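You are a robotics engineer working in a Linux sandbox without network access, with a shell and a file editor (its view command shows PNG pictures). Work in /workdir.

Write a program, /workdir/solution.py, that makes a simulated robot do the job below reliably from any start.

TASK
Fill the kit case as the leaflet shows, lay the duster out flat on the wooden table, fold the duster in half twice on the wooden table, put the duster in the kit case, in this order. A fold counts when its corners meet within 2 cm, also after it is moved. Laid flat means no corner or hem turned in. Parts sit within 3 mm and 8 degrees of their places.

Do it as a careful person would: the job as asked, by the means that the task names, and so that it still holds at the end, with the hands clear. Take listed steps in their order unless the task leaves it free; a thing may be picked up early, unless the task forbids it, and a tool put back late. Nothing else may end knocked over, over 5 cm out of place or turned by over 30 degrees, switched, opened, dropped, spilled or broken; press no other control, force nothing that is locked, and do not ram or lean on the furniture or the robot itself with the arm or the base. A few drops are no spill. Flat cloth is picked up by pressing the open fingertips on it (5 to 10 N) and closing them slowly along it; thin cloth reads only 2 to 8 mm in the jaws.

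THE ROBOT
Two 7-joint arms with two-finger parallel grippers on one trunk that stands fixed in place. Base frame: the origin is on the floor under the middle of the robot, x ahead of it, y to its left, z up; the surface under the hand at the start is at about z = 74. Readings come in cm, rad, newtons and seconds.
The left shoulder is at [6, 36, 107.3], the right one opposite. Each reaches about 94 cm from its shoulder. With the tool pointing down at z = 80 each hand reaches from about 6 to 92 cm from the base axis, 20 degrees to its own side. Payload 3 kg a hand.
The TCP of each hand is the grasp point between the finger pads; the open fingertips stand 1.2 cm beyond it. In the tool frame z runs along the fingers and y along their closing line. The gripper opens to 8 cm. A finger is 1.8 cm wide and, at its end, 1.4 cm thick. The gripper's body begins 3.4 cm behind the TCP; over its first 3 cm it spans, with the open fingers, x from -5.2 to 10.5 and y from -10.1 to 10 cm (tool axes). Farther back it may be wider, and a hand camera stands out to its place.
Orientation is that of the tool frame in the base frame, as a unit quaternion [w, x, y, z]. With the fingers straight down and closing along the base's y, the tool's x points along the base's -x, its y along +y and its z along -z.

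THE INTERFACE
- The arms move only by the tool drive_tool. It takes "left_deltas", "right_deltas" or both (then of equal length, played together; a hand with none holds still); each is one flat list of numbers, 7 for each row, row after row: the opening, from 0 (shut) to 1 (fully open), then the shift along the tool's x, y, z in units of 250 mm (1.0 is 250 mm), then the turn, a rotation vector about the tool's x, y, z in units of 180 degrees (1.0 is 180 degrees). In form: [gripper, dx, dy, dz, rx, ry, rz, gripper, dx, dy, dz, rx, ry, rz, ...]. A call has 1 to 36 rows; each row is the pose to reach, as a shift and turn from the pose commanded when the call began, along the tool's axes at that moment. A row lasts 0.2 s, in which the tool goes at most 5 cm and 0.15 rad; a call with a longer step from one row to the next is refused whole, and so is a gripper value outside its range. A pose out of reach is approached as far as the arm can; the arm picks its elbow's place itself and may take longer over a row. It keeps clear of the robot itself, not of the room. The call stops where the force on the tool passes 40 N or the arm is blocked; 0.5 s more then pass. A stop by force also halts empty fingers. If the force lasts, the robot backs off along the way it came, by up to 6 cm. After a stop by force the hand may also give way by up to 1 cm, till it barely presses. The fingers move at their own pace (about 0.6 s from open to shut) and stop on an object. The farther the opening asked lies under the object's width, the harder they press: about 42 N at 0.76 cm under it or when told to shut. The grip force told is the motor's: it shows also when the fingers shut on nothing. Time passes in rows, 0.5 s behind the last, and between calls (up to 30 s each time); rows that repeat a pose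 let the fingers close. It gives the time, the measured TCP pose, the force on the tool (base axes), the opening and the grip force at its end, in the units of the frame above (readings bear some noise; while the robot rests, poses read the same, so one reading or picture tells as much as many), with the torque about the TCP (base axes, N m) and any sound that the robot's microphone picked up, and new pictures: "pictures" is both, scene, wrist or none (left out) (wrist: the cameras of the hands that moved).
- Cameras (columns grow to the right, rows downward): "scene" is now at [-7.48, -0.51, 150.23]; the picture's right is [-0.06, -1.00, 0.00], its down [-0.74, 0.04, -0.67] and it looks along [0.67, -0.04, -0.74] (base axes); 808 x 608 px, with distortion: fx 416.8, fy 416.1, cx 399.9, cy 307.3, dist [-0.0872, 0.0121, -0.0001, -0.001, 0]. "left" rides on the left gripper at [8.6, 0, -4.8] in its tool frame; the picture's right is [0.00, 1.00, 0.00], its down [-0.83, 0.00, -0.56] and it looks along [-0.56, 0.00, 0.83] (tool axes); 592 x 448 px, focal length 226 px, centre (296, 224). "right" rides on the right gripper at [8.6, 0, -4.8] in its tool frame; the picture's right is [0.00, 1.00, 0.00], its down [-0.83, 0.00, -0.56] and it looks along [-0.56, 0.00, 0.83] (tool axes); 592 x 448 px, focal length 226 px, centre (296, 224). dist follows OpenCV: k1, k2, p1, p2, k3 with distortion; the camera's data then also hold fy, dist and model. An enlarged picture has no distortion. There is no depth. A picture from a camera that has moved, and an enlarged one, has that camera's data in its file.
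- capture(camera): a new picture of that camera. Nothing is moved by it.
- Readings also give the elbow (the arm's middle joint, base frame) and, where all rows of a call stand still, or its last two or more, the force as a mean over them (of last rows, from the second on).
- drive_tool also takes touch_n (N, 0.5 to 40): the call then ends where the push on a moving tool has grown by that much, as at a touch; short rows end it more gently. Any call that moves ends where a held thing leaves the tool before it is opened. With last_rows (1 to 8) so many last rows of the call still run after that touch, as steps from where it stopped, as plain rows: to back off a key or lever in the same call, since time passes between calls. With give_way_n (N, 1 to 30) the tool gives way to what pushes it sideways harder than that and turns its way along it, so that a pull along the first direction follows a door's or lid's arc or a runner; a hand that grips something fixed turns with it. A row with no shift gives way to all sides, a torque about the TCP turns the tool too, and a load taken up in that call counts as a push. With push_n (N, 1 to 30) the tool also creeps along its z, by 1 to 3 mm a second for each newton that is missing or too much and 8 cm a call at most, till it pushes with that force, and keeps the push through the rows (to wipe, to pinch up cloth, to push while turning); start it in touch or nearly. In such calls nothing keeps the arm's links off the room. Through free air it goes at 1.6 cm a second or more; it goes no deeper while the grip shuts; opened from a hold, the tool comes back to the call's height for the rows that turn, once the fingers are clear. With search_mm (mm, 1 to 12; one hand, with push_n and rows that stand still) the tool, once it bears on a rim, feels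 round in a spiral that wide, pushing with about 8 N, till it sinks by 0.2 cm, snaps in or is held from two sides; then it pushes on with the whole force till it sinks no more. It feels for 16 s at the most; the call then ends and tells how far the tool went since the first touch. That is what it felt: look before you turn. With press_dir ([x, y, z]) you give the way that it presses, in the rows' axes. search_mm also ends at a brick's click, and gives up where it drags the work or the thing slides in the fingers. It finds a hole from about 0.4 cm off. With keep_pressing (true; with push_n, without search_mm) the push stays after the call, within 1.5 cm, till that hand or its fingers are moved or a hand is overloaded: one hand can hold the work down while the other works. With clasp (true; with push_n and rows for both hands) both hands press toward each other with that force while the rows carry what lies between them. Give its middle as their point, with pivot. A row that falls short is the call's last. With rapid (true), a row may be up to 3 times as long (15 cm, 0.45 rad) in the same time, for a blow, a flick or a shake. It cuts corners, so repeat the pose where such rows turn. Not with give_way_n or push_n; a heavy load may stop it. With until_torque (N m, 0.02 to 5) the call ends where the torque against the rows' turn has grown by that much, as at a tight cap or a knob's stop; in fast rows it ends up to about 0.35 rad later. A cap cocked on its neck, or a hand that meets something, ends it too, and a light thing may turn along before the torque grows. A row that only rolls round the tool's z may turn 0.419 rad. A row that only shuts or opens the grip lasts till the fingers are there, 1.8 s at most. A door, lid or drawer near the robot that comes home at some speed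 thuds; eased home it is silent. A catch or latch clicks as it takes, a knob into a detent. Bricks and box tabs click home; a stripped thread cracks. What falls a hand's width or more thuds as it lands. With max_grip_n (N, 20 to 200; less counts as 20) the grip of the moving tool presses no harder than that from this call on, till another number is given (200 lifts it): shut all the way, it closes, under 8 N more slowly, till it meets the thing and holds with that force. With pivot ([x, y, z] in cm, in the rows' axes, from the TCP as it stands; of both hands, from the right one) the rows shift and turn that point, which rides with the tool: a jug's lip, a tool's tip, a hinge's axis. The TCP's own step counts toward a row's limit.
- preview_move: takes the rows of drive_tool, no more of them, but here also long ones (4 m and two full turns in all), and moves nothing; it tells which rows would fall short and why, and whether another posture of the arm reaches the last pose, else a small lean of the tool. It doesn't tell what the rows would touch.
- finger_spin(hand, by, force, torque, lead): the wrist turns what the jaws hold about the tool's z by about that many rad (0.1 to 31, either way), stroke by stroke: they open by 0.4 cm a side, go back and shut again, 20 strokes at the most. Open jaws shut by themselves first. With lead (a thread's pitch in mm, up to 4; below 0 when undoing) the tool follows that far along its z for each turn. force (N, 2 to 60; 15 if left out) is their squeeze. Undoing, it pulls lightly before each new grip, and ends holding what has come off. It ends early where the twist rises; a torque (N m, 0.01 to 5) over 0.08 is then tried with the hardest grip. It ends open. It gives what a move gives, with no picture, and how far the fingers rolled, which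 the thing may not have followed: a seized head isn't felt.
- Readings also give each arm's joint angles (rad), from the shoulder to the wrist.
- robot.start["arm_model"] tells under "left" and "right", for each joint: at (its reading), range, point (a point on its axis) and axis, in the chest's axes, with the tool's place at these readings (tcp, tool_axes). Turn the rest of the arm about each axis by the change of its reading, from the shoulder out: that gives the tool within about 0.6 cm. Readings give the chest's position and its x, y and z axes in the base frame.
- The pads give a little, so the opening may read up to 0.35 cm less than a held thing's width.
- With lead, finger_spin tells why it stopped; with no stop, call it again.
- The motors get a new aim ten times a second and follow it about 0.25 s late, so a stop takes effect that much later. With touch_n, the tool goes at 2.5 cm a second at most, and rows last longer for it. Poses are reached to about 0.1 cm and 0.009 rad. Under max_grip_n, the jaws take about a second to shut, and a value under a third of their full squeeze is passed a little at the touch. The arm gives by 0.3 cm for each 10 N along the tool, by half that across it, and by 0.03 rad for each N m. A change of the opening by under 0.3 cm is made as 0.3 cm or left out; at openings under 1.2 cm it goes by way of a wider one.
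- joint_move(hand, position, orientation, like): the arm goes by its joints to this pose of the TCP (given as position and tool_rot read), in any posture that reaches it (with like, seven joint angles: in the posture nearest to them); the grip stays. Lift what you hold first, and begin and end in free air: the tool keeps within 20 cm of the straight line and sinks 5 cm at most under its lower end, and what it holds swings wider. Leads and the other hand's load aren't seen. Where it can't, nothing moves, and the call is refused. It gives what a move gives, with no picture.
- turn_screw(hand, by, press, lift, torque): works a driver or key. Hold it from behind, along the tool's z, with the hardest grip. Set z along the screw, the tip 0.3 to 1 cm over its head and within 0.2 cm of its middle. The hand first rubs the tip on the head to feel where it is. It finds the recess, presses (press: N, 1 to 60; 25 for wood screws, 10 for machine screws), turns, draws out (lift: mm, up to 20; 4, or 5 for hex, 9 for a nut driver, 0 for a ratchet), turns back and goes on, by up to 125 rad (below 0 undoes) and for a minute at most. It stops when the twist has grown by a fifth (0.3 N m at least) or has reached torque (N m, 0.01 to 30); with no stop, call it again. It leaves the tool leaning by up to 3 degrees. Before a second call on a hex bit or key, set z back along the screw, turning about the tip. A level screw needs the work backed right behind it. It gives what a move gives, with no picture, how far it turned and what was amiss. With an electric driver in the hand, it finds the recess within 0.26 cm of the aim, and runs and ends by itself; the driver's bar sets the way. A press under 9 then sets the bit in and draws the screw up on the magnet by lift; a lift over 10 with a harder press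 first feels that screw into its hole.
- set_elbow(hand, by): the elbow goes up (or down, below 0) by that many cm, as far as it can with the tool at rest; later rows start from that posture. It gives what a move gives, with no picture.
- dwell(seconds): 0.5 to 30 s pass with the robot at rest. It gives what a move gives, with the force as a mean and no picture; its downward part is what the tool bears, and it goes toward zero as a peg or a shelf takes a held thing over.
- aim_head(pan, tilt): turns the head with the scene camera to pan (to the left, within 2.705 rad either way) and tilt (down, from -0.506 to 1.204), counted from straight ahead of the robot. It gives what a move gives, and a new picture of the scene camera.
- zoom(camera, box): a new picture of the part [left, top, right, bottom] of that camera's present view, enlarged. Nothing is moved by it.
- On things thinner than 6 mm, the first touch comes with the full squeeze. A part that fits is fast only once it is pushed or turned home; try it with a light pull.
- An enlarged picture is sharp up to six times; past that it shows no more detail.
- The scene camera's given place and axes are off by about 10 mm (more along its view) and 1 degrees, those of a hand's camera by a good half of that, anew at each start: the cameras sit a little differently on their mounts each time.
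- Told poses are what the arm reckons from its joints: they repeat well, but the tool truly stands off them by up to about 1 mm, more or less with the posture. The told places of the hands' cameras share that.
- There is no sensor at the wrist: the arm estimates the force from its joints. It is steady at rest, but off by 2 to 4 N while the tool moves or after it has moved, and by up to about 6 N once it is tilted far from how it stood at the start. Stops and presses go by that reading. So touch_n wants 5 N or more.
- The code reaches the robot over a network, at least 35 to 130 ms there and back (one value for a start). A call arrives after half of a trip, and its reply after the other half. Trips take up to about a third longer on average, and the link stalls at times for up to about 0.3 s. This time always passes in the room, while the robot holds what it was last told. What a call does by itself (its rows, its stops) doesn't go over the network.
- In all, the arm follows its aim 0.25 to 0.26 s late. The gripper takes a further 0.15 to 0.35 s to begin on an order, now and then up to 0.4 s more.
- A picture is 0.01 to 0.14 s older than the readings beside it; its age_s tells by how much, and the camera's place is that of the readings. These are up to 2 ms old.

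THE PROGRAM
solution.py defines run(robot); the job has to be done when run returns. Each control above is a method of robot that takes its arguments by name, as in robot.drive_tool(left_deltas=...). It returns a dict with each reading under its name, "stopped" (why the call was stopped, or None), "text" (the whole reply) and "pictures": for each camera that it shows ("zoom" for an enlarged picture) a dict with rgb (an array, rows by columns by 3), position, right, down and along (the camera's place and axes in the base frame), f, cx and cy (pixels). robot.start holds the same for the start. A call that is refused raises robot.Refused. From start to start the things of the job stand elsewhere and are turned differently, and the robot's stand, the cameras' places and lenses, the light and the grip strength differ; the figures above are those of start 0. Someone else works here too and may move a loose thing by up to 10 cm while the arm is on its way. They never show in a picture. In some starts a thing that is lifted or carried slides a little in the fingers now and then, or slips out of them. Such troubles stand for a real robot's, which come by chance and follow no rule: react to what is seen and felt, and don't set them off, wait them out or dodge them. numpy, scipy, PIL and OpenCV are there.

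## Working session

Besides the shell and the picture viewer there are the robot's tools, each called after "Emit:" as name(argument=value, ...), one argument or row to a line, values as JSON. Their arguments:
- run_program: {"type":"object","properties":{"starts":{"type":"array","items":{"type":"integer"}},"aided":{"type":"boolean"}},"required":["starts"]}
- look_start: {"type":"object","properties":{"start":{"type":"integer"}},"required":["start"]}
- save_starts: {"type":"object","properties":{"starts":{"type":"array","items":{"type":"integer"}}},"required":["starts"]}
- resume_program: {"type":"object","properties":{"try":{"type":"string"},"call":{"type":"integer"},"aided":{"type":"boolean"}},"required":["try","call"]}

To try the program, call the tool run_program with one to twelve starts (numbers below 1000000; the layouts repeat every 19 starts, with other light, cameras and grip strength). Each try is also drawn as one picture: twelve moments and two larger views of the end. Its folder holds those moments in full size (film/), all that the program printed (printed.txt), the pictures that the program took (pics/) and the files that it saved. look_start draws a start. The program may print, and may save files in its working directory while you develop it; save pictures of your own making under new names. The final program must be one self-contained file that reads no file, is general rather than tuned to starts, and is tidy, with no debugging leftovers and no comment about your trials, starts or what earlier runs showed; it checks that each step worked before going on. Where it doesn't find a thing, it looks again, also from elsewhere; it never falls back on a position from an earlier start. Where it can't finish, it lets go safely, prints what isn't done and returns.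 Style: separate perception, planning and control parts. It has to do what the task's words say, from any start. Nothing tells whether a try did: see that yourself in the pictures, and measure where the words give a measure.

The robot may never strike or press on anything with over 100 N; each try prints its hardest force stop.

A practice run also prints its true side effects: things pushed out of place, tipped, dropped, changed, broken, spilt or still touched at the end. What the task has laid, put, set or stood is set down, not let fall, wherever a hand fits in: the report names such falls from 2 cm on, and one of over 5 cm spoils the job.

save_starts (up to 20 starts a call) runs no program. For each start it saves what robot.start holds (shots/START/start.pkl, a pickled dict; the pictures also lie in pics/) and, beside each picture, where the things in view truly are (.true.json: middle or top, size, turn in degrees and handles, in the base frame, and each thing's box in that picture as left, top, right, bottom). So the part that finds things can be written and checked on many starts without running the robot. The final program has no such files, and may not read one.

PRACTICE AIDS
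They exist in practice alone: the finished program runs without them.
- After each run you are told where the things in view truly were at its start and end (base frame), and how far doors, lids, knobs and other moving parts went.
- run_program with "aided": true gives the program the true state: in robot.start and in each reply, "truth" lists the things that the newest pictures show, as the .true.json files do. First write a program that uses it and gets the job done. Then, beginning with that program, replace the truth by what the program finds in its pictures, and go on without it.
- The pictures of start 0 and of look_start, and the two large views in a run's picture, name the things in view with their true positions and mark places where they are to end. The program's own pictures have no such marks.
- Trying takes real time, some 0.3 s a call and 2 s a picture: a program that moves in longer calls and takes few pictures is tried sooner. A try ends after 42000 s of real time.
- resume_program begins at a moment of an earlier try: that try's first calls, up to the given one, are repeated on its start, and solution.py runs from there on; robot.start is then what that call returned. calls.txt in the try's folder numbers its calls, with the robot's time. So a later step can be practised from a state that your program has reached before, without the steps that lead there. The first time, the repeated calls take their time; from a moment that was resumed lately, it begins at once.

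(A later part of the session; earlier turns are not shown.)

```bash
cd /workdir && cat src/f_parts.py src/g_room.py
```

```text
class Kind:
    """A part of the kit: its size, the heights at which it may be taken, and its bands of colour.

    A band is (colour, lower height, upper height, half width); the part is sought by the first.
    """

    def __init__(self, name, half, height, grips, bands):
        self.name, self.half, self.height, self.grips, self.bands = name, np.array(half), height, grips, bands
        self.round = half[0] == half[1]

    def section(self, half_width):
        """Points round a band, and the outward normals there."""
        if self.round:
            normals = np.array([at(heading(angle), 0) for angle in range(0, 360, 12)])
            return normals * half_width, normals
        normals = np.repeat([at(heading(angle), 0) for angle in range(0, 360, 90)], 7, axis=0)
        along = np.cross(UP, normals) * np.tile(np.linspace(-0.97, 0.97, 7), 4)[:, None]
        return (normals + along) * [half_width, self.half[1], 0], normals


# In the order of the leaflet's steps.
KINDS = [Kind("bottle", (1.55, 1.55), 8.6, (5.8, 6.2),
              [("red", 6.65, 8.45, 0.87), ("red", 4.8, 5.8, 1.55), ("white", 0.0, 4.8, 1.55)]),
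         Kind("tube", (1.2, 1.2), 8.6, (6.0, 7.4),
              [("green", 5.25, 8.4, 1.22), ("white", 0.55, 5.25, 1.2), ("green", 0.0, 0.55, 1.2)]),
         Kind("tin", (1.85, 1.85), 5.6, (4.4, 5.0),
              [("yellow", 3.05, 5.6, 1.87), ("white", 0.65, 3.05, 1.85), ("yellow", 0.0, 0.65, 1.85)]),
         Kind("brush", (0.95, 0.95), 7.6, (4.7, 5.2),
              [("black", 0.0, 4.75, 0.92), (None, 5.75, 7.15, 0.88)]),
         Kind("cartridge", (2.9, 0.85), 6.6, (4.6, 5.7),
              [("orange", 0.1, 6.4, 2.9)])]


class Part:
    """A part, with the place of its foot and its axes; the last of them runs from its foot to its top."""

    def __init__(self, kind, foot, axes):
        self.kind, self.foot, self.axes = kind, np.array(foot, float), axes
        self.tilt = float(np.degrees(np.arccos(np.clip(axes[2, 2], -1, 1))))
        self.middle = self.place([0, 0, kind.height / 2])

    def place(self, local):
        return self.foot + np.asarray(local, float) @ self.axes.T

    def corners(self):
        (x, y), height = self.kind.half, self.kind.height
        return self.place(list(itertools.product((-x, x), (-y, y), (0, height))))

    def width(self, way):
        return 2 * self.kind.half[0] if self.kind.round else float(np.ptp(self.corners() @ way))

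    def shifted(self, shift):
        return Part(self.kind, self.foot + shift, self.axes)

    def turned(self, turn, pivot):
        return Part(self.kind, pivot + turn @ (self.foot - pivot), turn @ self.axes)

    def gripped(self, pose):
        """The part as it lies between the pads when the hand has closed on it."""
        closing, axis = pose.axes[:, 1], self.axes[:, 2]
        part = self.turned(about(np.cross(closing, axis), np.degrees(np.arcsin(closing @ axis))), pose.position)
        return part.shifted(closing * (closing @ (pose.position - part.foot)))

    def carried(self, before, after):
        """The part after the hand that holds it has gone from one pose to another."""
        return self.turned(after.axes @ before.axes.T, before.position).shifted(after.position - before.position)

    def bring(self, pose, goal):
        """The pose to which the hand that holds the part must go to bring it to `goal`."""
        turn = goal.axes @ self.axes.T
        return Pose.from_axes(goal.foot + turn @ (pose.position - self.foot), turn @ pose.axes)

    def edges(self, eye):
        """For each band, points on its outline as seen from `eye` and normals that point out of it."""
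        eye, outlines = (eye - self.foot) @ self.axes, []
        for _, low, high, half_width in self.kind.bands:
            ring, out = self.kind.section(half_width)
            facing = ((eye - ring) * out).sum(1) / np.linalg.norm((eye - ring)[:, :2], axis=1)
            pieces = []
            for z, way, is_end in ((low, -1, low < 0.2), (high, 1, high > self.kind.height - 0.5)):
                far = is_end and (eye[2] - z) * way > 0
                shown = facing < 0.1 if far else facing > 0.15
                pieces.append((ring[shown] + UP * z, np.cross(UP, out[shown]), out[shown] if far else way * UP))
            heights = np.outer(np.arange(low + 0.35, high - 0.2, 0.45), UP)
            aside = unit(np.cross(UP, eye))
            if self.kind.round:
                toward = min(half_width / np.linalg.norm(eye[:2]), 0.9)
                ring = half_width * (np.outer([-1, 1], aside) * np.sqrt(1 - toward ** 2) + at(unit(eye[:2]), 0) * toward)
            angles = ring @ aside / ((eye - ring)[:, :2] @ unit(eye[:2]))
            pieces += [(ring[angles.argmin()] + heights, UP, -aside), (ring[angles.argmax()] + heights, UP, aside)]
            points, tangents, outward = (np.vstack([np.broadcast_to(piece[k], piece[0].shape) for piece in pieces])
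                                         for k in range(3))
            normals = np.cross(tangents, points - eye)
            normals *= (np.sign((normals * outward).sum(1)) / np.linalg.norm(normals, axis=1))[:, None]
            outlines.append((self.place(points), normals @ self.axes.T))
        return outlines


# For each colour: its hues in glare and in shade, and how far off a hue no longer counts.
COLOURS = {"red": ((0.8, -0.14), (1.4, -0.1), 0.35), "green": ((-0.3, -0.33), (-0.8, -0.7), 0.4),
           "yellow": ((0.23, -0.8), (0.27, -2.5), 0.38), "orange": ((0.54, -0.42), (0.78, -1.1), 0.28),
           "white": ((0.04, -0.1), (0.11, -0.17), 0.22)}


def likeness(rgb, colour):
    """How like a colour the pixels are, from 0 to 1."""
    if colour == "black":
        return np.clip(np.log(70 / (brightness(rgb) + 1)) / 0.8, 0, 1)
    pale, deep, reach = (np.float32(value) for value in COLOURS[colour])
    off, way = hues(rgb) - pale, deep - pale
    off -= np.clip(off @ way / (way @ way), 0, 1)[..., None] * way
    return np.clip(1.2 * (1 - np.linalg.norm(off, axis=-1) / reach), 0, 1)


def colour_match(picture, part, shifts):
    """For each shift of the part, how well the edges of its bands part their colours from others."""
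    steps = []
    for (colour, low, high, _), (points, normals) in zip(part.kind.bands, part.edges(picture.position)):
        if colour and high - low > 1:
            inside, outside = (picture.project(points + normals * out + shifts[:, None]) for out in (-0.28, 0.3))
            steps.append((likeness(picture.sample(inside), colour) - likeness(picture.sample(outside), colour))
                         * picture.shows(outside))
    return np.hstack(steps).mean(1)


def best_match(picture, parts, shifts):
    """The part that matches the picture best after one of the shifts, and its match."""
    matches = np.array([colour_match(picture, part, shifts) for part in parts])
    which, shift = np.unravel_index(matches.argmax(), matches.shape)
    return parts[which].shifted(shifts[shift]), float(matches.max())


def grid(step, *spans):
    """All sums of multiples of `step` along the spans, which reach both ways."""
    lines = [np.outer(np.arange(-int(length / step), int(length / step) + 1) * step, unit(span))
             for span in spans for length in [np.linalg.norm(span)]]
    return np.array([sum(shifts) for shifts in itertools.product(*lines)])


def fit_part(picture, part, turn):
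    """The part, slid on its floor and turned by about `turn` degrees at most, so that its edges fit the picture."""
    for reach in (0.4, 0.25, 0.15):
        points, normals = (np.vstack(arrays) for arrays in zip(*part.edges(picture.position)))
        pixels, across, scale, strength = trace_edges(picture, picture.rgb, points, normals, reach, signed=False)
        local = (points - part.foot) @ part.axes

        def moved(q):
            return part.turned(about(UP, q[2] * turn), part.middle).shifted(at(q / 2, 0))

        def misfit(q):
            off = ((picture.project(moved(q).place(local)) - pixels) * across).sum(1) / scale
            return np.r_[off * np.clip(strength / 8, 0, 1) / (reach / 4), q]

        part = moved(optimize.least_squares(misfit, np.zeros(3), loss="cauchy").x)
    return part


def attitudes(kind, lying):
    """The part at the origin, in the attitudes in which it may rest there."""
    if not lying:
        return [Part(kind, np.zeros(3), about(UP, yaw)) for yaw in range(0, 1 if kind.round else 180, 10)]
    parts = [Part(kind, np.zeros(3), about(UP, yaw) @ about([1, 0, 0], 90)) for yaw in range(0, 360, 12)]
    return [part.shifted(UP * kind.half[1] - part.place([0, 0, np.mean(kind.bands[0][1:3])])) for part in parts]


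def find_near(picture, expected, reach=1.5):
    """The part on its floor within `reach` cm of where it is expected, and how well it matches."""
    turn = 0 if expected.kind.round and expected.tilt < 45 else 15
    parts = [expected.turned(about(UP, angle), expected.middle) for angle in range(-turn, turn + 1, 5)]
    part, match = best_match(picture, parts, grid(0.2, (reach, 0, 0), (0, reach, 0)))
    return fit_part(picture, part, turn / 2), match


def find_part(picture, kind, table, case, lying=False):
    """The best match for a part that stands or lies on the table or in the tray, and how good it is."""
    colour, low, high, half_width = kind.bands[0]
    if colour == "black":
        picture = picture.painted(case.dark_things(), WOOD / 2)
    z = TABLE_Z + (kind.half[1] if lying else (low + high) / 2)
    plan = Plan(picture, (table.front, table.right), (table.back, table.left), z, 0.3)
    like = np.float32(likeness(plan.rgb, colour) * (plan.seen & ~table.hidden(picture.position, plan.places, z)))
    blobs = cv2.GaussianBlur(like, (0, 0), max(2.2, 1.2 * half_width)) - cv2.GaussianBlur(like, (0, 0), 12)
    peaks = (blobs == ndimage.maximum_filter(blobs, 13)) & (blobs > 0.025)
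    found = [(None, 0.0)]
    for place in plan.places[peaks][np.argsort(-blobs[peaks])[:6]]:
        on_rack = picture.on_level(picture.project(at(place, z)), z + RACK_Z - TABLE_Z)
        place = on_rack if case.floor(on_rack) == RACK_Z else place
        parts = [part.shifted(at(place, case.floor(place))) for part in attitudes(kind, lying)]
        found.append(best_match(picture, parts, grid(0.3, (2.7, 0, 0), (0, 2.7, 0))))
    part, match = max(found, key=lambda pair: pair[1])
    return find_near(picture, part, 0.3) if part else (None, 0.0)


# =====================================================================================
# Planning
# =====================================================================================
# A step is a dict that gives a pose for one hand or for both.

SHOULDER = {hand: np.array([6.0, 36.0 * SIDE[hand], 107.3]) for hand in HANDS}
WRIST_MIDDLE = {"left": -50.0, "right": 45.0}    # the middle of each wrist's range of yaw
FULL_OPENING = 8.0
SILL_DEPTH, SILL_HEIGHTS = 2.8, (99.4, 103.6)


def cheapest(choices):
    """The things of (cost, thing) pairs, the cheapest first."""
    return [thing for _, thing in sorted(choices, key=lambda choice: choice[0])]


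def box_points(low, high, spacing=1.2):
    """Points all over the faces of a box."""
    ticks = [np.linspace(a, b, int(np.ceil((b - a) / spacing)) + 1) for a, b in zip(low, high)]
    points = np.stack(np.meshgrid(*ticks), -1).reshape(-1, 3)
    return points[np.any((points == low) | (points == high), axis=1)]


HAND_BODY = np.vstack([
    box_points((-2.3, -10.2, -5.0), (2.3, 10.2, -3.4)),
    box_points((-3.2, -10.2, -10.2), (3.2, 10.2, -5.0)),
    box_points((-2.6, -10.2, -15.0), (2.6, 10.2, -10.2), 2.4),
    box_points((-5.2, -2.0, -8.6), (-2.0, 2.0, -4.4)),
    box_points((3.0, -1.7, -7.6), (11.0, 1.7, -3.4)),
    [[5 * np.cos(a), 5 * np.sin(a), z] for a in np.arange(0, 6.2, 0.4) for z in range(-26, -10, 3)]])
FINGER = np.vstack([box_points((-0.9, 0.0, -1.0), (0.9, 1.4, FINGERTIP), 0.5),
                    box_points((-1.05, 0.6, -3.4), (1.05, 2.5, -1.0), 0.6)])


def finger_points(opening):
    finger = FINGER + [0, opening / 2, 0]
    return np.vstack([finger, finger * [1, -1, 1]])


def resting(pose, opening, z):
    """The pose, raised or lowered so that the fingers reach down to z."""
    return pose.shifted(UP * (z - pose.place(finger_points(opening))[:, 2].min()))


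def wrist_turn(hand, pose):
    """The pose's yaw, counted from the middle of the wrist's range."""
    return wrap(pose.yaw - bearing(pose.position - SHOULDER[hand]) - WRIST_MIDDLE[hand])


def unwound(hand, pose):
    """The same pose, its yaw told as the wrist reaches it."""
    middle = bearing(pose.position - SHOULDER[hand]) + WRIST_MIDDLE[hand]
    return Pose(pose.position, middle + wrist_turn(hand, pose), *pose.angles[1:])


def arm_stretch(hand, pose):
    """The distance from the shoulder to the wrist: 20 with the arm folded, 72 with it straight."""
    x, y, z = (pose.place([0, 0, -20.7]) - SHOULDER[hand]) @ pose.axes
    return float(np.hypot(np.hypot(x, y) - 8.8, z))


def arm_joints(hand, pose):
    """The places of the elbow when it is up, of the wrist, and of the top of the hand."""
    shoulder, top = SHOULDER[hand], pose.place([0, 0, -20.7])
    inward = (shoulder - top) @ pose.axes
    wrist = top + pose.axes[:, :2] @ unit(inward[:2]) * 8.8
    way, length = unit(wrist - shoulder), min(dist(wrist, shoulder), 71.9)
    along = (32.7 ** 2 - 39.3 ** 2 + length ** 2) / (2 * length)
    elbow = shoulder + way * along + unit(UP - way * way[2]) * np.sqrt(max(32.7 ** 2 - along ** 2, 0))
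    return elbow, wrist, top


def wrist_bend(hand, pose):
    """The angle between the forearm and the fingers. Under 14 the wrist locks, and the arm moves roughly."""
    elbow, wrist, top = arm_joints(hand, pose)
    outward, fingers = at(unit((top - SHOULDER[hand])[:2]), 0), pose.axes[:, 2]
    steeper = np.subtract(*(bearing([-way[2], way @ outward]) for way in (wrist - elbow, fingers))) - 12.1
    return float(np.hypot(max(steeper, 0), np.degrees(np.arcsin(fingers @ np.cross(UP, outward)))))


def strain(hand, pose):
    """How awkward a pose is for the arm: 0 when it is easy, a few when it is barely possible."""
    return ((wrist_turn(hand, pose) / 140) ** 4 + max(arm_stretch(hand, pose) - 66, 0) / 3
            + max(19 - wrist_bend(hand, pose), 0) / 6)


def reaches(hand, pose):
    return 23 < arm_stretch(hand, pose) < 70.5 and abs(wrist_turn(hand, pose)) < 152


def pulled_into_reach(hand, pose):
    """The pose, shifted toward the shoulder as far as the arm needs."""
    back = at(unit((SHOULDER[hand] - pose.position)[:2]), 0)
    while arm_stretch(hand, pose) > 69 and dist(pose.position[:2], SHOULDER[hand][:2]) > 40:
        pose = pose.shifted(back)
    return pose


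def leaned_into_reach(hand, pose):
    """The pose, leaning toward the shoulder or away from it as little as the arm needs."""
    axis, rated = np.cross(UP, SHOULDER[hand] - pose.position), []
    for lean in sorted(range(-36, 37, 2), key=abs):
        leaned = pose.turned(axis, lean)
        beyond = max(abs(arm_stretch(hand, leaned) - 46.75) - 22.25, 0)
        if not beyond and wrist_bend(hand, leaned) > 15 and lean < 12:
            return leaned
        rated.append((beyond, leaned))
    return cheapest(rated)[0]


def interpolated(start, steps, length, turn):
    """Steps from `start` on that are at most `length` cm and `turn` degrees apart."""
    fine = []
    for step in steps:
        legs = {hand: (unwound(hand, start[hand]), unwound(hand, step.get(hand, start[hand])))
                for hand in start}
        count = 1 + int(max(max(dist(a.position, b.position) / length,
                                (0.3 * np.abs(a.angles - b.angles).sum()
                                 + 0.7 * dist(a.angles, b.angles)) / turn) for a, b in legs.values()))
        fine += [{hand: a.toward(b, (k + 1) / count) for hand, (a, b) in legs.items()}
                 for k in range(count)]
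        start = fine[-1]
    return fine


class Solid:
    """A convex obstacle, given by points on its faces and their outward normals."""

    def __init__(self, faces):
        self.normals = np.array([unit(normal) for _, normal in faces])
        self.offsets = np.array([point @ unit(normal) for point, normal in faces])

    @staticmethod
    def box(middle, half, axes):
        return Solid([(middle + sign * axes[:, k] * half[k], sign * axes[:, k])
                      for k in range(3) for sign in (-1, 1)])

    def distance(self, points):
        return float((points @ self.normals.T - self.offsets).max(1).min())


class Post:
    """An upright cylinder as an obstacle."""

    def __init__(self, place, radius, top):
        self.place, self.radius, self.top = np.array(place[:2], float), radius, top

    def distance(self, points):
        out = np.linalg.norm(points[:, :2] - self.place, axis=1) - self.radius
        return float(np.maximum(out, points[:, 2] - self.top).min())


def fixtures(table):
    """The leaflet, and the wall with its window sill that runs along the table's right edge."""
    right, left = (at(end, TABLE_Z) for end in table.leaflet)
    along = unit(left - right)
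    back = np.cross(along, UP)
    face = -back * np.cos(np.radians(LEAFLET_LEAN)) + UP * np.sin(np.radians(LEAFLET_LEAN))
    leaflet = Solid([(right, face), (right, -along), (left, along),
                     (right + back * LEAFLET_DEPTH, back), (right + UP * LEAFLET_HEIGHT, UP)])
    wall = Solid([(np.array([0, table.right, 0]), [0, 1, 0])])
    sill = Solid([(np.array([0, table.right + SILL_DEPTH, 0]), [0, 1, 0]),
                  (UP * SILL_HEIGHTS[0], -UP), (UP * SILL_HEIGHTS[1], UP)])
    return [leaflet, wall, sill]


def case_solids(case):
    """The case's three free walls and its rack."""
    (x, y), rim = CASE_HALF - 0.2, RIM_Z - TABLE_Z
    boxes = [((-x, 0), (0.3, y, rim)), ((0, y), (x, 0.3, rim)), ((0, -y), (x, 0.3, rim)),
             ((RACK_LOW + RACK_HIGH) / 2, (*(RACK_HIGH - RACK_LOW) / 2 + 0.4, RACK_Z - TABLE_Z))]
    return [Solid.box(case.place(middle, TABLE_Z), half, about(UP, case.yaw)) for middle, half in boxes]


def clearance(obstacles, pose, opening):
    """How near a hand comes to the obstacles, or its body to the table."""
    body = pose.place(HAND_BODY)
    points = np.vstack([body, pose.place(finger_points(opening))])
    return min([body[:, 2].min() - TABLE_Z] + [obstacle.distance(points) for obstacle in obstacles])


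def arm_line(hand, pose):
    """Points along the forearm and the wrist."""
    elbow, wrist, top = arm_joints(hand, pose)
    return np.vstack([np.linspace(elbow, wrist, 12), np.linspace(wrist, top, 3),
                      pose.place([[0, 0, z] for z in (-25, -15)])])


def arms_gap(step, spare=0.0):
    """The room left between the two hands, and between the arms with so much to spare."""
    lines = [arm_line(hand, step[hand]) for hand in HANDS]
    left, right = (step[hand].place(HAND_BODY[::3]) for hand in HANDS)
    return float(min(spatial.distance.cdist(*lines).min() - 13 - spare,
                     spatial.distance.cdist(left, right).min() - 0.5,
                     spatial.distance.cdist(left, lines[1]).min() - 7 - spare,
                     spatial.distance.cdist(right, lines[0]).min() - 7 - spare))


def is_free(obstacles, step, opening=0.0):
    """Whether the hands reach a step, clear of the room and of each other."""
    return (all(reaches(hand, pose) and clearance(obstacles, pose, opening) > 0.5
                for hand, pose in step.items()) and (len(step) < 2 or arms_gap(step) > 1.0))
```

```bash
cd /workdir && cat dev/work.py dev/full.py dev/kit.py dev/build.sh
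```

```text
def mismatch():
    c = np.array(TRUTH['duster']['own_corners'])
    return np.array([[dist(a, b) for b in c] for a in c])[np.triu_indices(4, 1)].round(1)
def variant_rng(robot):
    return np.random.default_rng(int(robot.start['pictures']['scene']['rgb'][::37, ::41].astype(int).sum()))
class Logged(DusterWork):
    tag = 'x'; order = None
    def sheet_in(s, picture, z, *a):
        s.pictures = getattr(s, 'pictures', [])[-1:] + [picture]
        return super().sheet_in(picture, z, *a)
    def rel(s, tag, fresh=True):
        """own corners in the order FL, NL, NR, FR of the flat duster, from the first"""
        if not TRUTH.get('duster') or s.order is None: return
        if fresh: s.arms.robot.capture(camera='scene')
        c = np.array(TRUTH['duster']['own_corners'])[s.order]
        log('REL', tag, c[0], (c - c[0])[1:].round(1).tolist(), 'max', mismatch().max(), 'top', TRUTH['duster']['top_z'], [s.arms.width(h) for h in HANDS], 'call', s.arms.robot.n)
    def look(s, z=TABLE_Z + 0.2):
        sheet = super().look(z); t = s.table
        show_sheet(s, sheet, Plan(s.pictures[0], (t.front - 5, t.right), (t.back, t.left), 74.2, .125), s.tag)
        keep(f'look{COUNT[0]:02d}', dict(picture=raw(s.pictures[1]), truth=TRUTH.get('duster'), table=vars(s.table), tag=s.tag, case=(*s.place.case.middle, s.place.case.yaw), mount=s.eyes.mount))
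        if s.tag.startswith(('fold', 'stow')): log('FOLDED', s.tag, sheet.sides().round(1), round(sheet.area), 'slant', round(slant_of(sheet.quadrilateral()), 1), sheet.quadrilateral()[2:].round(1).tolist()); s.rel('look', False)
        else: log('  hems', [(round(float(c), 1), a.place.round(1).tolist(), b.place.round(1).tolist()) for c, a, b in sorted(hems(sheet, s.trailing), key=lambda h: h[0])[:3]])
        return sheet
    def pinch(s, pinches, more=0.0):
        mark(s, *[p.pose for p in pinches.values()]); ok = super().pinch(pinches, more)
        log('PINCH' if ok else 'NOPINCH', s.tag, more, {h: s.arms.width(h) for h in pinches}, [(p.opening, p.push, p.pose.angles.round().astype(int).tolist(), round(wrist_bend(h, p.pose)), s.arms.readings[h + '_joint angles'][5]) for h, p in pinches.items()])
        return ok
    def drag_out(s, *a):
        s.tag = 'drag'; return super().drag_out(*a)
    def smooth(s, sheet):
        s.tag = 'smooth'; log('SMOOTH'); return super().smooth(sheet)
    def stroke(s, presses, shifts, turn=0.0):
        mark(s, *[p.pose for p in presses.values()]); return super().stroke(presses, shifts, turn)
    def spread(s, plan):
        s.tag = 'toward' if plan.way < 0 else 'away'; log('LAY', s.tag, 'turn', round(Pair(poses_of(plan.pinches)).turn), 'takes', len(plan.takes()), 'slack', plan.slack, 'peel', False, {h: a.round().tolist() for h, a in plan.pair.angles.items()})
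        return super().spread(plan)
    def lay_by_hem(s, sheet, most):
        s.tag = 'fetch'; return super().lay_by_hem(sheet, most)
    def lay_flat(s):
        s.tag = 'unfold' if s.tag != 'x' else 'x'; return super().lay_flat()
    def first_fold(s, plan):
        s.tag = 'fold1'; log('PLAN fold1', plan.centre)
        if TRUTH.get('duster'):
            c = np.array(TRUTH['duster']['own_corners'])[:, :2]; s.order = np.argsort([bearing(p - c.mean(0)) % 360 for p in c]); s.rel('flat', False)
        return super().first_fold(plan)
    def second_fold(s):
        s.tag = 'fold2'; ok = super().second_fold(); log('FOLD2', ok); return ok
    def scoop(s, plan):
        ok = super().scoop(plan); log('SCOOP', s.tag, ok, plan.hand, s.arms.width(plan.hand)); s.rel('scooped'); return ok
    def aim(s, plan):
        s.rel('top'); before = plan.near, plan.far; ok = super().aim(plan); log('AIM', ok, *before, '->', plan.near, plan.far); return ok
    def stow(s):
        s.tag = 'stow'; ok = super().stow(); log('STOW', ok); return ok
    def carry(s, steps, pace):
        ok = super().carry(steps, pace)
        if not ok: log('CARRYFAIL')
        elif s.tag.startswith(('fold', 'stow')): s.rel('carried')
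        return ok
LIMIT = 1100
class Trial(Logged):
    def look(s, z=TABLE_Z + 0.2):
        if s.arms.readings['time'] > LIMIT and not s.tag.startswith(('fold', 'stow')): raise Unfinished('time')
        sheet = super().look(z)
        if s.tag.startswith(('fold', 'stow')) and sheet.area < 600:
            hand = 'left' if s.seen_at > s.planner.case_side else 'right'; q = sheet.quadrilateral()
            keep(f'corner{COUNT[0]:02d}', dict(pictures=[raw(s.eyes.enlarge(hand, s.pictures[0], at(q[k], z)[None], 5.0)) for k in ((2, 3) if sheet.area > 400 else (2,))], q=q, z=z, truth=TRUTH.get('duster'), order=s.order, tag=s.tag))
        return sheet
    def is_stowed(s):
        s.tag = 'stowed'; ok = super().is_stowed(); log('STOWED', ok, s.arms.readings['time']); return ok and not AGAIN
AGAIN = False
real_run = run
KitWork, DusterWork, Workplace = LoggedKit, Trial, LoggedPlace
def run(robot):
    robot = Spy(robot)
    try: real_run(robot); log('END', robot.time)
    except Exception: log(traceback.format_exc()); print('crashed')
    if SHOTS and any(l.startswith(('TAKE False', 'INSERT False', 'ASIDE', 'PLAN None')) for l in open('log.txt')): keep('shots', dict(shots=SHOTS))
NAMES = dict(bottle='contact fluid bottle', tube='swab tube', tin='polish tin', brush='dust brush', cartridge='cleaning cartridge')
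SHOTS = []
def told(kind):
    t = TRUTH.get(NAMES[kind.name]); return t and (t['centre'], t['yaw'], t['tilt'])
def off(part):
    t = TRUTH.get(NAMES[part.kind.name]); return t and ((part.middle - t['centre']).round(2).tolist(), t['tilt'], 0 if part.kind.round else round(wrap(bearing(part.axes[:, 0]) - t['yaw'], 180), 1))
def shot(tag, kind, picture, arms, **more):
    SHOTS.append(dict(tag=tag, kind=kind and kind.name, picture=raw(picture), pose=(arms.pose('right').position, arms.pose('right').axes), width=arms.width('right'), truth=copy.deepcopy(TRUTH), call=arms.robot.n, **more))
class LoggedPlace(Workplace):
    def case_views(s):
        for p in super().case_views(): shot('over', None, p, s.arms); yield p
    def remeasure_case(s, picture, empty):
        ok = super().remeasure_case(picture, empty); t = TRUTH.get('kit case'); log('CASE', ok, s.case.middle, round(s.case.yaw, 1), t and (t['centre'], t['yaw'] + 90)); return ok
    def hop(s, goal, opening=None):
        ok = super().hop(goal, opening)
        if not ok: log('HOPFAIL', goal.position, goal.angles, s.arms.stopped)
        return ok
class LoggedKit(KitWork):
    def find_parts(s, thorough):
        n = len(SHOTS); super().find_parts(thorough); log('PARTS', len(SHOTS) - n, 'views', 't', s.arms.readings['time'], 'call', s.arms.robot.n, {k.name: (p.foot[:2].round(1).tolist(), round(p.tilt), off(p)) for k, p in s.loose.items()})
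    def look_closely(s, expected):
        pic = s.eyes.enlarge("right", s.eyes.look("right"), expected.corners(), 1.5); part, match = find_near(pic, expected)
        shot('close', expected.kind, pic, s.arms, expect=(expected.foot, expected.axes)); log('CLOSE', expected.kind.name, round(match, 2), 'moved', (part.foot - expected.foot).round(2), 'err', off(part)); return part, match
    def aim(s, plan):
        log('PLAN', plan and (plan.part.kind.name, plan.grasp.position.round(1).tolist(), plan.grasp.angles.round().tolist(), plan.part.bring(plan.grasp, plan.goal).angles.round().tolist(), plan.in_socket)); return super().aim(plan)
    def snap(s, tag):
        if not s.grip: return
        h = s.held(); shot(tag, h.kind, s.eyes.look('right'), s.arms, expect=(h.foot, h.axes)); log(tag.upper(), h.kind.name, s.arms.width('right'), off(h))
    def take(s, plan):
        ok = super().take(plan); log('TAKE', ok, plan.part.kind.name, s.arms.width('right'), round(plan.width, 2)); TRUTH and s.snap('lifted'); return ok
    def hover(s, goal):
        ok = super().hover(goal); TRUTH and s.snap('held'); return ok
    def lower(s, goal, floor):
        super().lower(goal, floor); log('DOWN', goal.kind.name, (s.held().foot - goal.foot).round(2), s.arms.force('right'))
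    def push(s, force, **o):
        super().push(force, **o); log('PUSH', force, o, s.held().foot.round(2) if s.grip else s.arms.pose('right').position, s.arms.force('right'))
    def insert(s, goal):
        ok = super().insert(goal); log('INSERT', ok, goal.kind.name, s.place.case.socket(goal.kind.name)[:2], told(goal.kind)); return ok
    def set_aside(s):
        log('ASIDE'); return super().set_aside()
def keep_shots(place):
    keep('shots', dict(shots=SHOTS, table=vars(place.table), case=(*place.case.middle, place.case.yaw), mount=place.eyes.mount))
#!/bin/bash
# build.sh tail.py... : the program's parts plus the harness and an experiment
cd /workdir; cat src/*.py dev/spy.py "$@" > solution.py; python3 -m py_compile solution.py && wc -l solution.py
```

```bash
cd /workdir && cat dev/t_cl3.py && cat dev/spy.py && cat dev/seq.py
```

```text
import glob, pickle
for f in sorted(glob.glob('/workdir/src/*.py')): exec(open(f).read())
np.set_printoptions(precision=1, suppress=True, linewidth=200)
seen = {}
for f in sorted(glob.glob('runs/06[5-8]_*/look01.pkl')):
    D = pickle.load(open(f, 'rb'))
    if 'case' in D: seen[int(f.split('start')[1].split('/')[0]) % 19] = (D['table'], D['case'])
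exec(open('dev/setups.py').read())
for k, v in SETUPS.items(): seen.setdefault(k, v[:2])
for k, (table, case) in sorted(seen.items()):
    T = Table.__new__(Table); vars(T).update(table); T.leaflet = np.array(T.leaflet); P = DusterPlanner(T, Case(*case)); F = T.front
    sq = np.array([[F + 35.5, P.lane - 16.6], [F + 35.5, P.lane + 16.6], [F + 2.2, P.lane + 16.6], [F + 2.2, P.lane - 16.6]])
    f1 = P.first_fold(sq, 0)
    if not f1: print(k, F, 'NO FOLD 1'); continue
    c = f1.centre; strip = c + np.array([[8.3, -16.6], [8.3, 16.6], [-8.3, 16.6], [-8.3, -16.6]])
    sl = P.slide_half(strip); v = heading(P.strip_slant); u = perp(v); C = np.array([F - 2.8, P.strip_end])
    corners = np.array([C + v * 16.6, C + v * 16.6 + u * 33.3, C + u * 33.3, C]); plans = P.turnovers(corners)
    if not plans: print(k, F, 'NO TURNOVER'); continue
    t = plans[0]; steps = t.rise() + t.fall(); go = [s for h in HANDS for s, _ in t.letting_go(h)]
    square = np.array([C + v * 16.6 + u * 16.6, corners[1], corners[2], C + u * 16.6]); s2 = P.slide_quarter(square)
    y = np.clip(square[2, 1], P.case_side + 20, P.strip_end + 26); sc = P.scoops(np.array([[F + 13.8, y - 16.6], [F + 13.8, y], [F - 2.8, y], [F - 2.8, y - 16.6]]))[0]
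    print(k, 'F', round(F), 'side', round(P.case_side, 1), 'c', c - [F, 0], 'end', round(P.strip_end, 1), 'slide', bool(sl), round(slant_of(corners), 1), 'scoop str', round(arm_stretch('left', t.scoop.way_in()[1]['left'])), 'gap', round(min(map(arms_gap, steps))), 'bend', round(min(wrist_bend(h, p) for s in steps for h, p in s.items())),
          'str', [round(f(arm_stretch(h, p) for s in steps + go for h, p in s.items()), 1) for f in (min, max)], 'lean', round(steps[-1]['right'].angles[1]), 'clear', round(min(clearance(P.obstacles, p, 3) for s in steps + go for p in s.values()), 1), 'slide2', s2 and s2[1]['left'][:2], 'str', round(arm_stretch('right', sc.way_in()[1]['right'])))


# ---------------------------------------------------------------- development harness
import pickle, os, traceback
LOG = open('log.txt', 'a')
def log(*a):
    print(*a, file=LOG); LOG.flush()
np.set_printoptions(precision=2, suppress=True, linewidth=220)
TRUTH = {}
class Spy:
    def __init__(s, robot):
        s.robot = robot; s.start = robot.start; s.Refused = robot.Refused; s.n = 0; s.time = 0; s.note(robot.start)
    def note(s, rep):
        for t in rep.get('truth') or []:
            TRUTH[t['name'] + ('_top' if 'top' in t else '')] = t
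    def __getattr__(s, name):
        def call(**k):
            try: rep = getattr(s.robot, name)(**k)
            except s.Refused as e: log('   REFUSED', name, str(e)[:200]); raise
            s.n += 1; s.note(rep); s.time = rep.get('time', s.time)
            if name == 'preview_move' and 'fall short' in rep['text']: log('   PREVIEW', rep['text'][:260].replace('\n', ' '))
            if name == 'drive_tool':
                H = [h for h in HANDS if h + '_deltas' in k]
                opt = {a: b for a, b in k.items() if not a.endswith('_deltas') and a != 'pictures'}
                extra = [l for l in rep['text'].split('\n') if 'short' in l or 'heard' in l or 'sound' in l or 'search' in l or 'first touch' in l]
                log(f"   #{s.n} t={rep['time']} r{len(k[H[0] + '_deltas']) // 7}", opt or '', ' | '.join(
                    f"{h[0]} {np.array(rep[h + '_position'])} a={Pose.read(rep, h).angles.round().astype(int)} F={np.array(rep[h + '_ft_force']).round().astype(int)} w={rep[h + '_gripper_width']} e={aside(rep, h)}" for h in H),
                    ('STOP ' + rep['stopped'][8:110]) if rep['stopped'] else '', *[e[:200] for e in extra])
            elif name in ('set_elbow', 'joint_move'): log(f"   #{s.n} t={rep['time']} {name}", k['hand'], aside(rep, k['hand']), rep['stopped'] or '')
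            return rep
        return call
def aside(rep, h):
    n = perp(unit((Pose.read(rep, h).place([0, 0, -20.7]) - SHOULDER[h])[:2])); return round(float((rep[h + '_elbow'] - SHOULDER[h])[:2] @ n))

COUNT = [0]
def show_sheet(work, sheet, plan, tag):
    t = TRUTH.get('duster'); COUNT[0] += 1
    im = np.clip(plan.rgb[..., ::-1], 0, 255).astype(np.uint8)[::-1, ::-1].copy()
    def px(p): return (int(im.shape[1] - 1 - (p[1] - plan.low[1]) / plan.cell), int(im.shape[0] - 1 - (p[0] - plan.low[0]) / plan.cell))
    if sheet.found:
        for tip in sheet.tips: cv2.circle(im, px(tip.place), 4, (0, 255, 0) if tip.crisp else (0, 255, 255), -1)
    if t:
        for k, p in enumerate(t['own_corners']):
            cv2.circle(im, px(p), 4, (0, 0, 255), 1); cv2.putText(im, str(k), px(p), 0, .5, (0, 0, 255), 1)
    c = px((work.table.front + 21, sheet.middle[1] if sheet.found else work.planner.lane)); R = int(26 / plan.cell)
    work.shown = (im, px, c, R, f'top_{COUNT[0]:02d}_{tag}.jpg'); mark(work)
    log('LOOK', COUNT[0], tag, 't', work.arms.readings['time'], 'call', work.arms.robot.n, 'area', round(sheet.area), 'short', sheet.found and round(sheet.shortfall(), 1), t and (t['own_corners'], t['lies_open'], t['top_z']))
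def mark(work, *poses):
    im, px, c, R, name = work.shown
    for p in poses: cv2.line(im, px(p.place([0, -2, 0])), px(p.place([0, 2, 0])), (0, 255, 0), 2)
    cv2.imwrite(name, cv2.getRectSubPix(im, (2 * R, 2 * R), (float(c[0]), float(c[1]))))
def keep(name, thing):
    pickle.dump(thing, open(name + '.pkl', 'wb'))
def raw(p): return dict(rgb=np.clip(p.rgb, 0, 255).astype(np.uint8), position=p.position, axes=p.axes, f=p.f, centre=p.centre)
import glob,re,sys
for d in sorted(glob.glob(f'runs/{sys.argv[1]}_*'),key=lambda d:int(d.split('start')[1].split('_')[0])):
    out=[]; folded=False
    for l in open(d+'/log.txt'):
        m=re.match(r'LOOK (\d+) (\S+) t (\S+) .* area (\d+) short (\S+)',l); w=l.split()
        if m: out.append({'toward':'t','away':'a','smooth':'s','fetch':'f','drag':'D','fold1':'F','fold2':'F','stow':'G','stowed':'T'}.get(m[2],'')+m[4]+(f'/{m[5]}' if int(m[4])>1055 else '')+(f'@{float(m[3]):.0f}' if m[2] in ('x','unfold') else ''))
        elif l.startswith('LAY') and '-v' in sys.argv: out.append('['+w[3]+('*' if w[5]=='2' else '')+(f'~{w[7]}' if w[7]!='0' else '')+']')
        elif l.startswith('INSERT'): out.append('i' if w[1]=='True' else 'INSFAIL')
        elif l.startswith('TAKE False'): out.append('TAKEFAIL')
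        elif l.startswith('ASIDE'): out.append('ASIDE')
        elif l.startswith('CARRYFAIL'): out.append('CF')
        elif l.startswith('NOPINCH'): out.append('NP')
        elif l.startswith('REL look'):
            v=float(re.search(r'max (\S+)',l)[1])
            if v>20: r=eval(re.search(r'(\[\[.*\]\])',l)[1]); v=max(sum(a*a for a in r[0])**.5, sum((a-b)**2 for a,b in zip(r[1],r[2]))**.5)
            out[-1]+='{%.1f}'%v
        elif l.startswith('SCOOP'): out.append('sc'+w[4] if w[2]=='True' else 'NOSCOOP')
        elif l.startswith('AIM False'): out.append('NOAIM')
        elif l.startswith('STOWED'): out.append(w[1].upper()+'@%.0f'%float(w[2]))
        elif l.startswith('Traceback'): out.append('CRASH')
        elif 'REFUSED' in l: out.append('REF')
    print(d.split('start')[1]+':',' '.join(out).replace('] ',']').replace('i i','ii').replace('i i','ii'))
```

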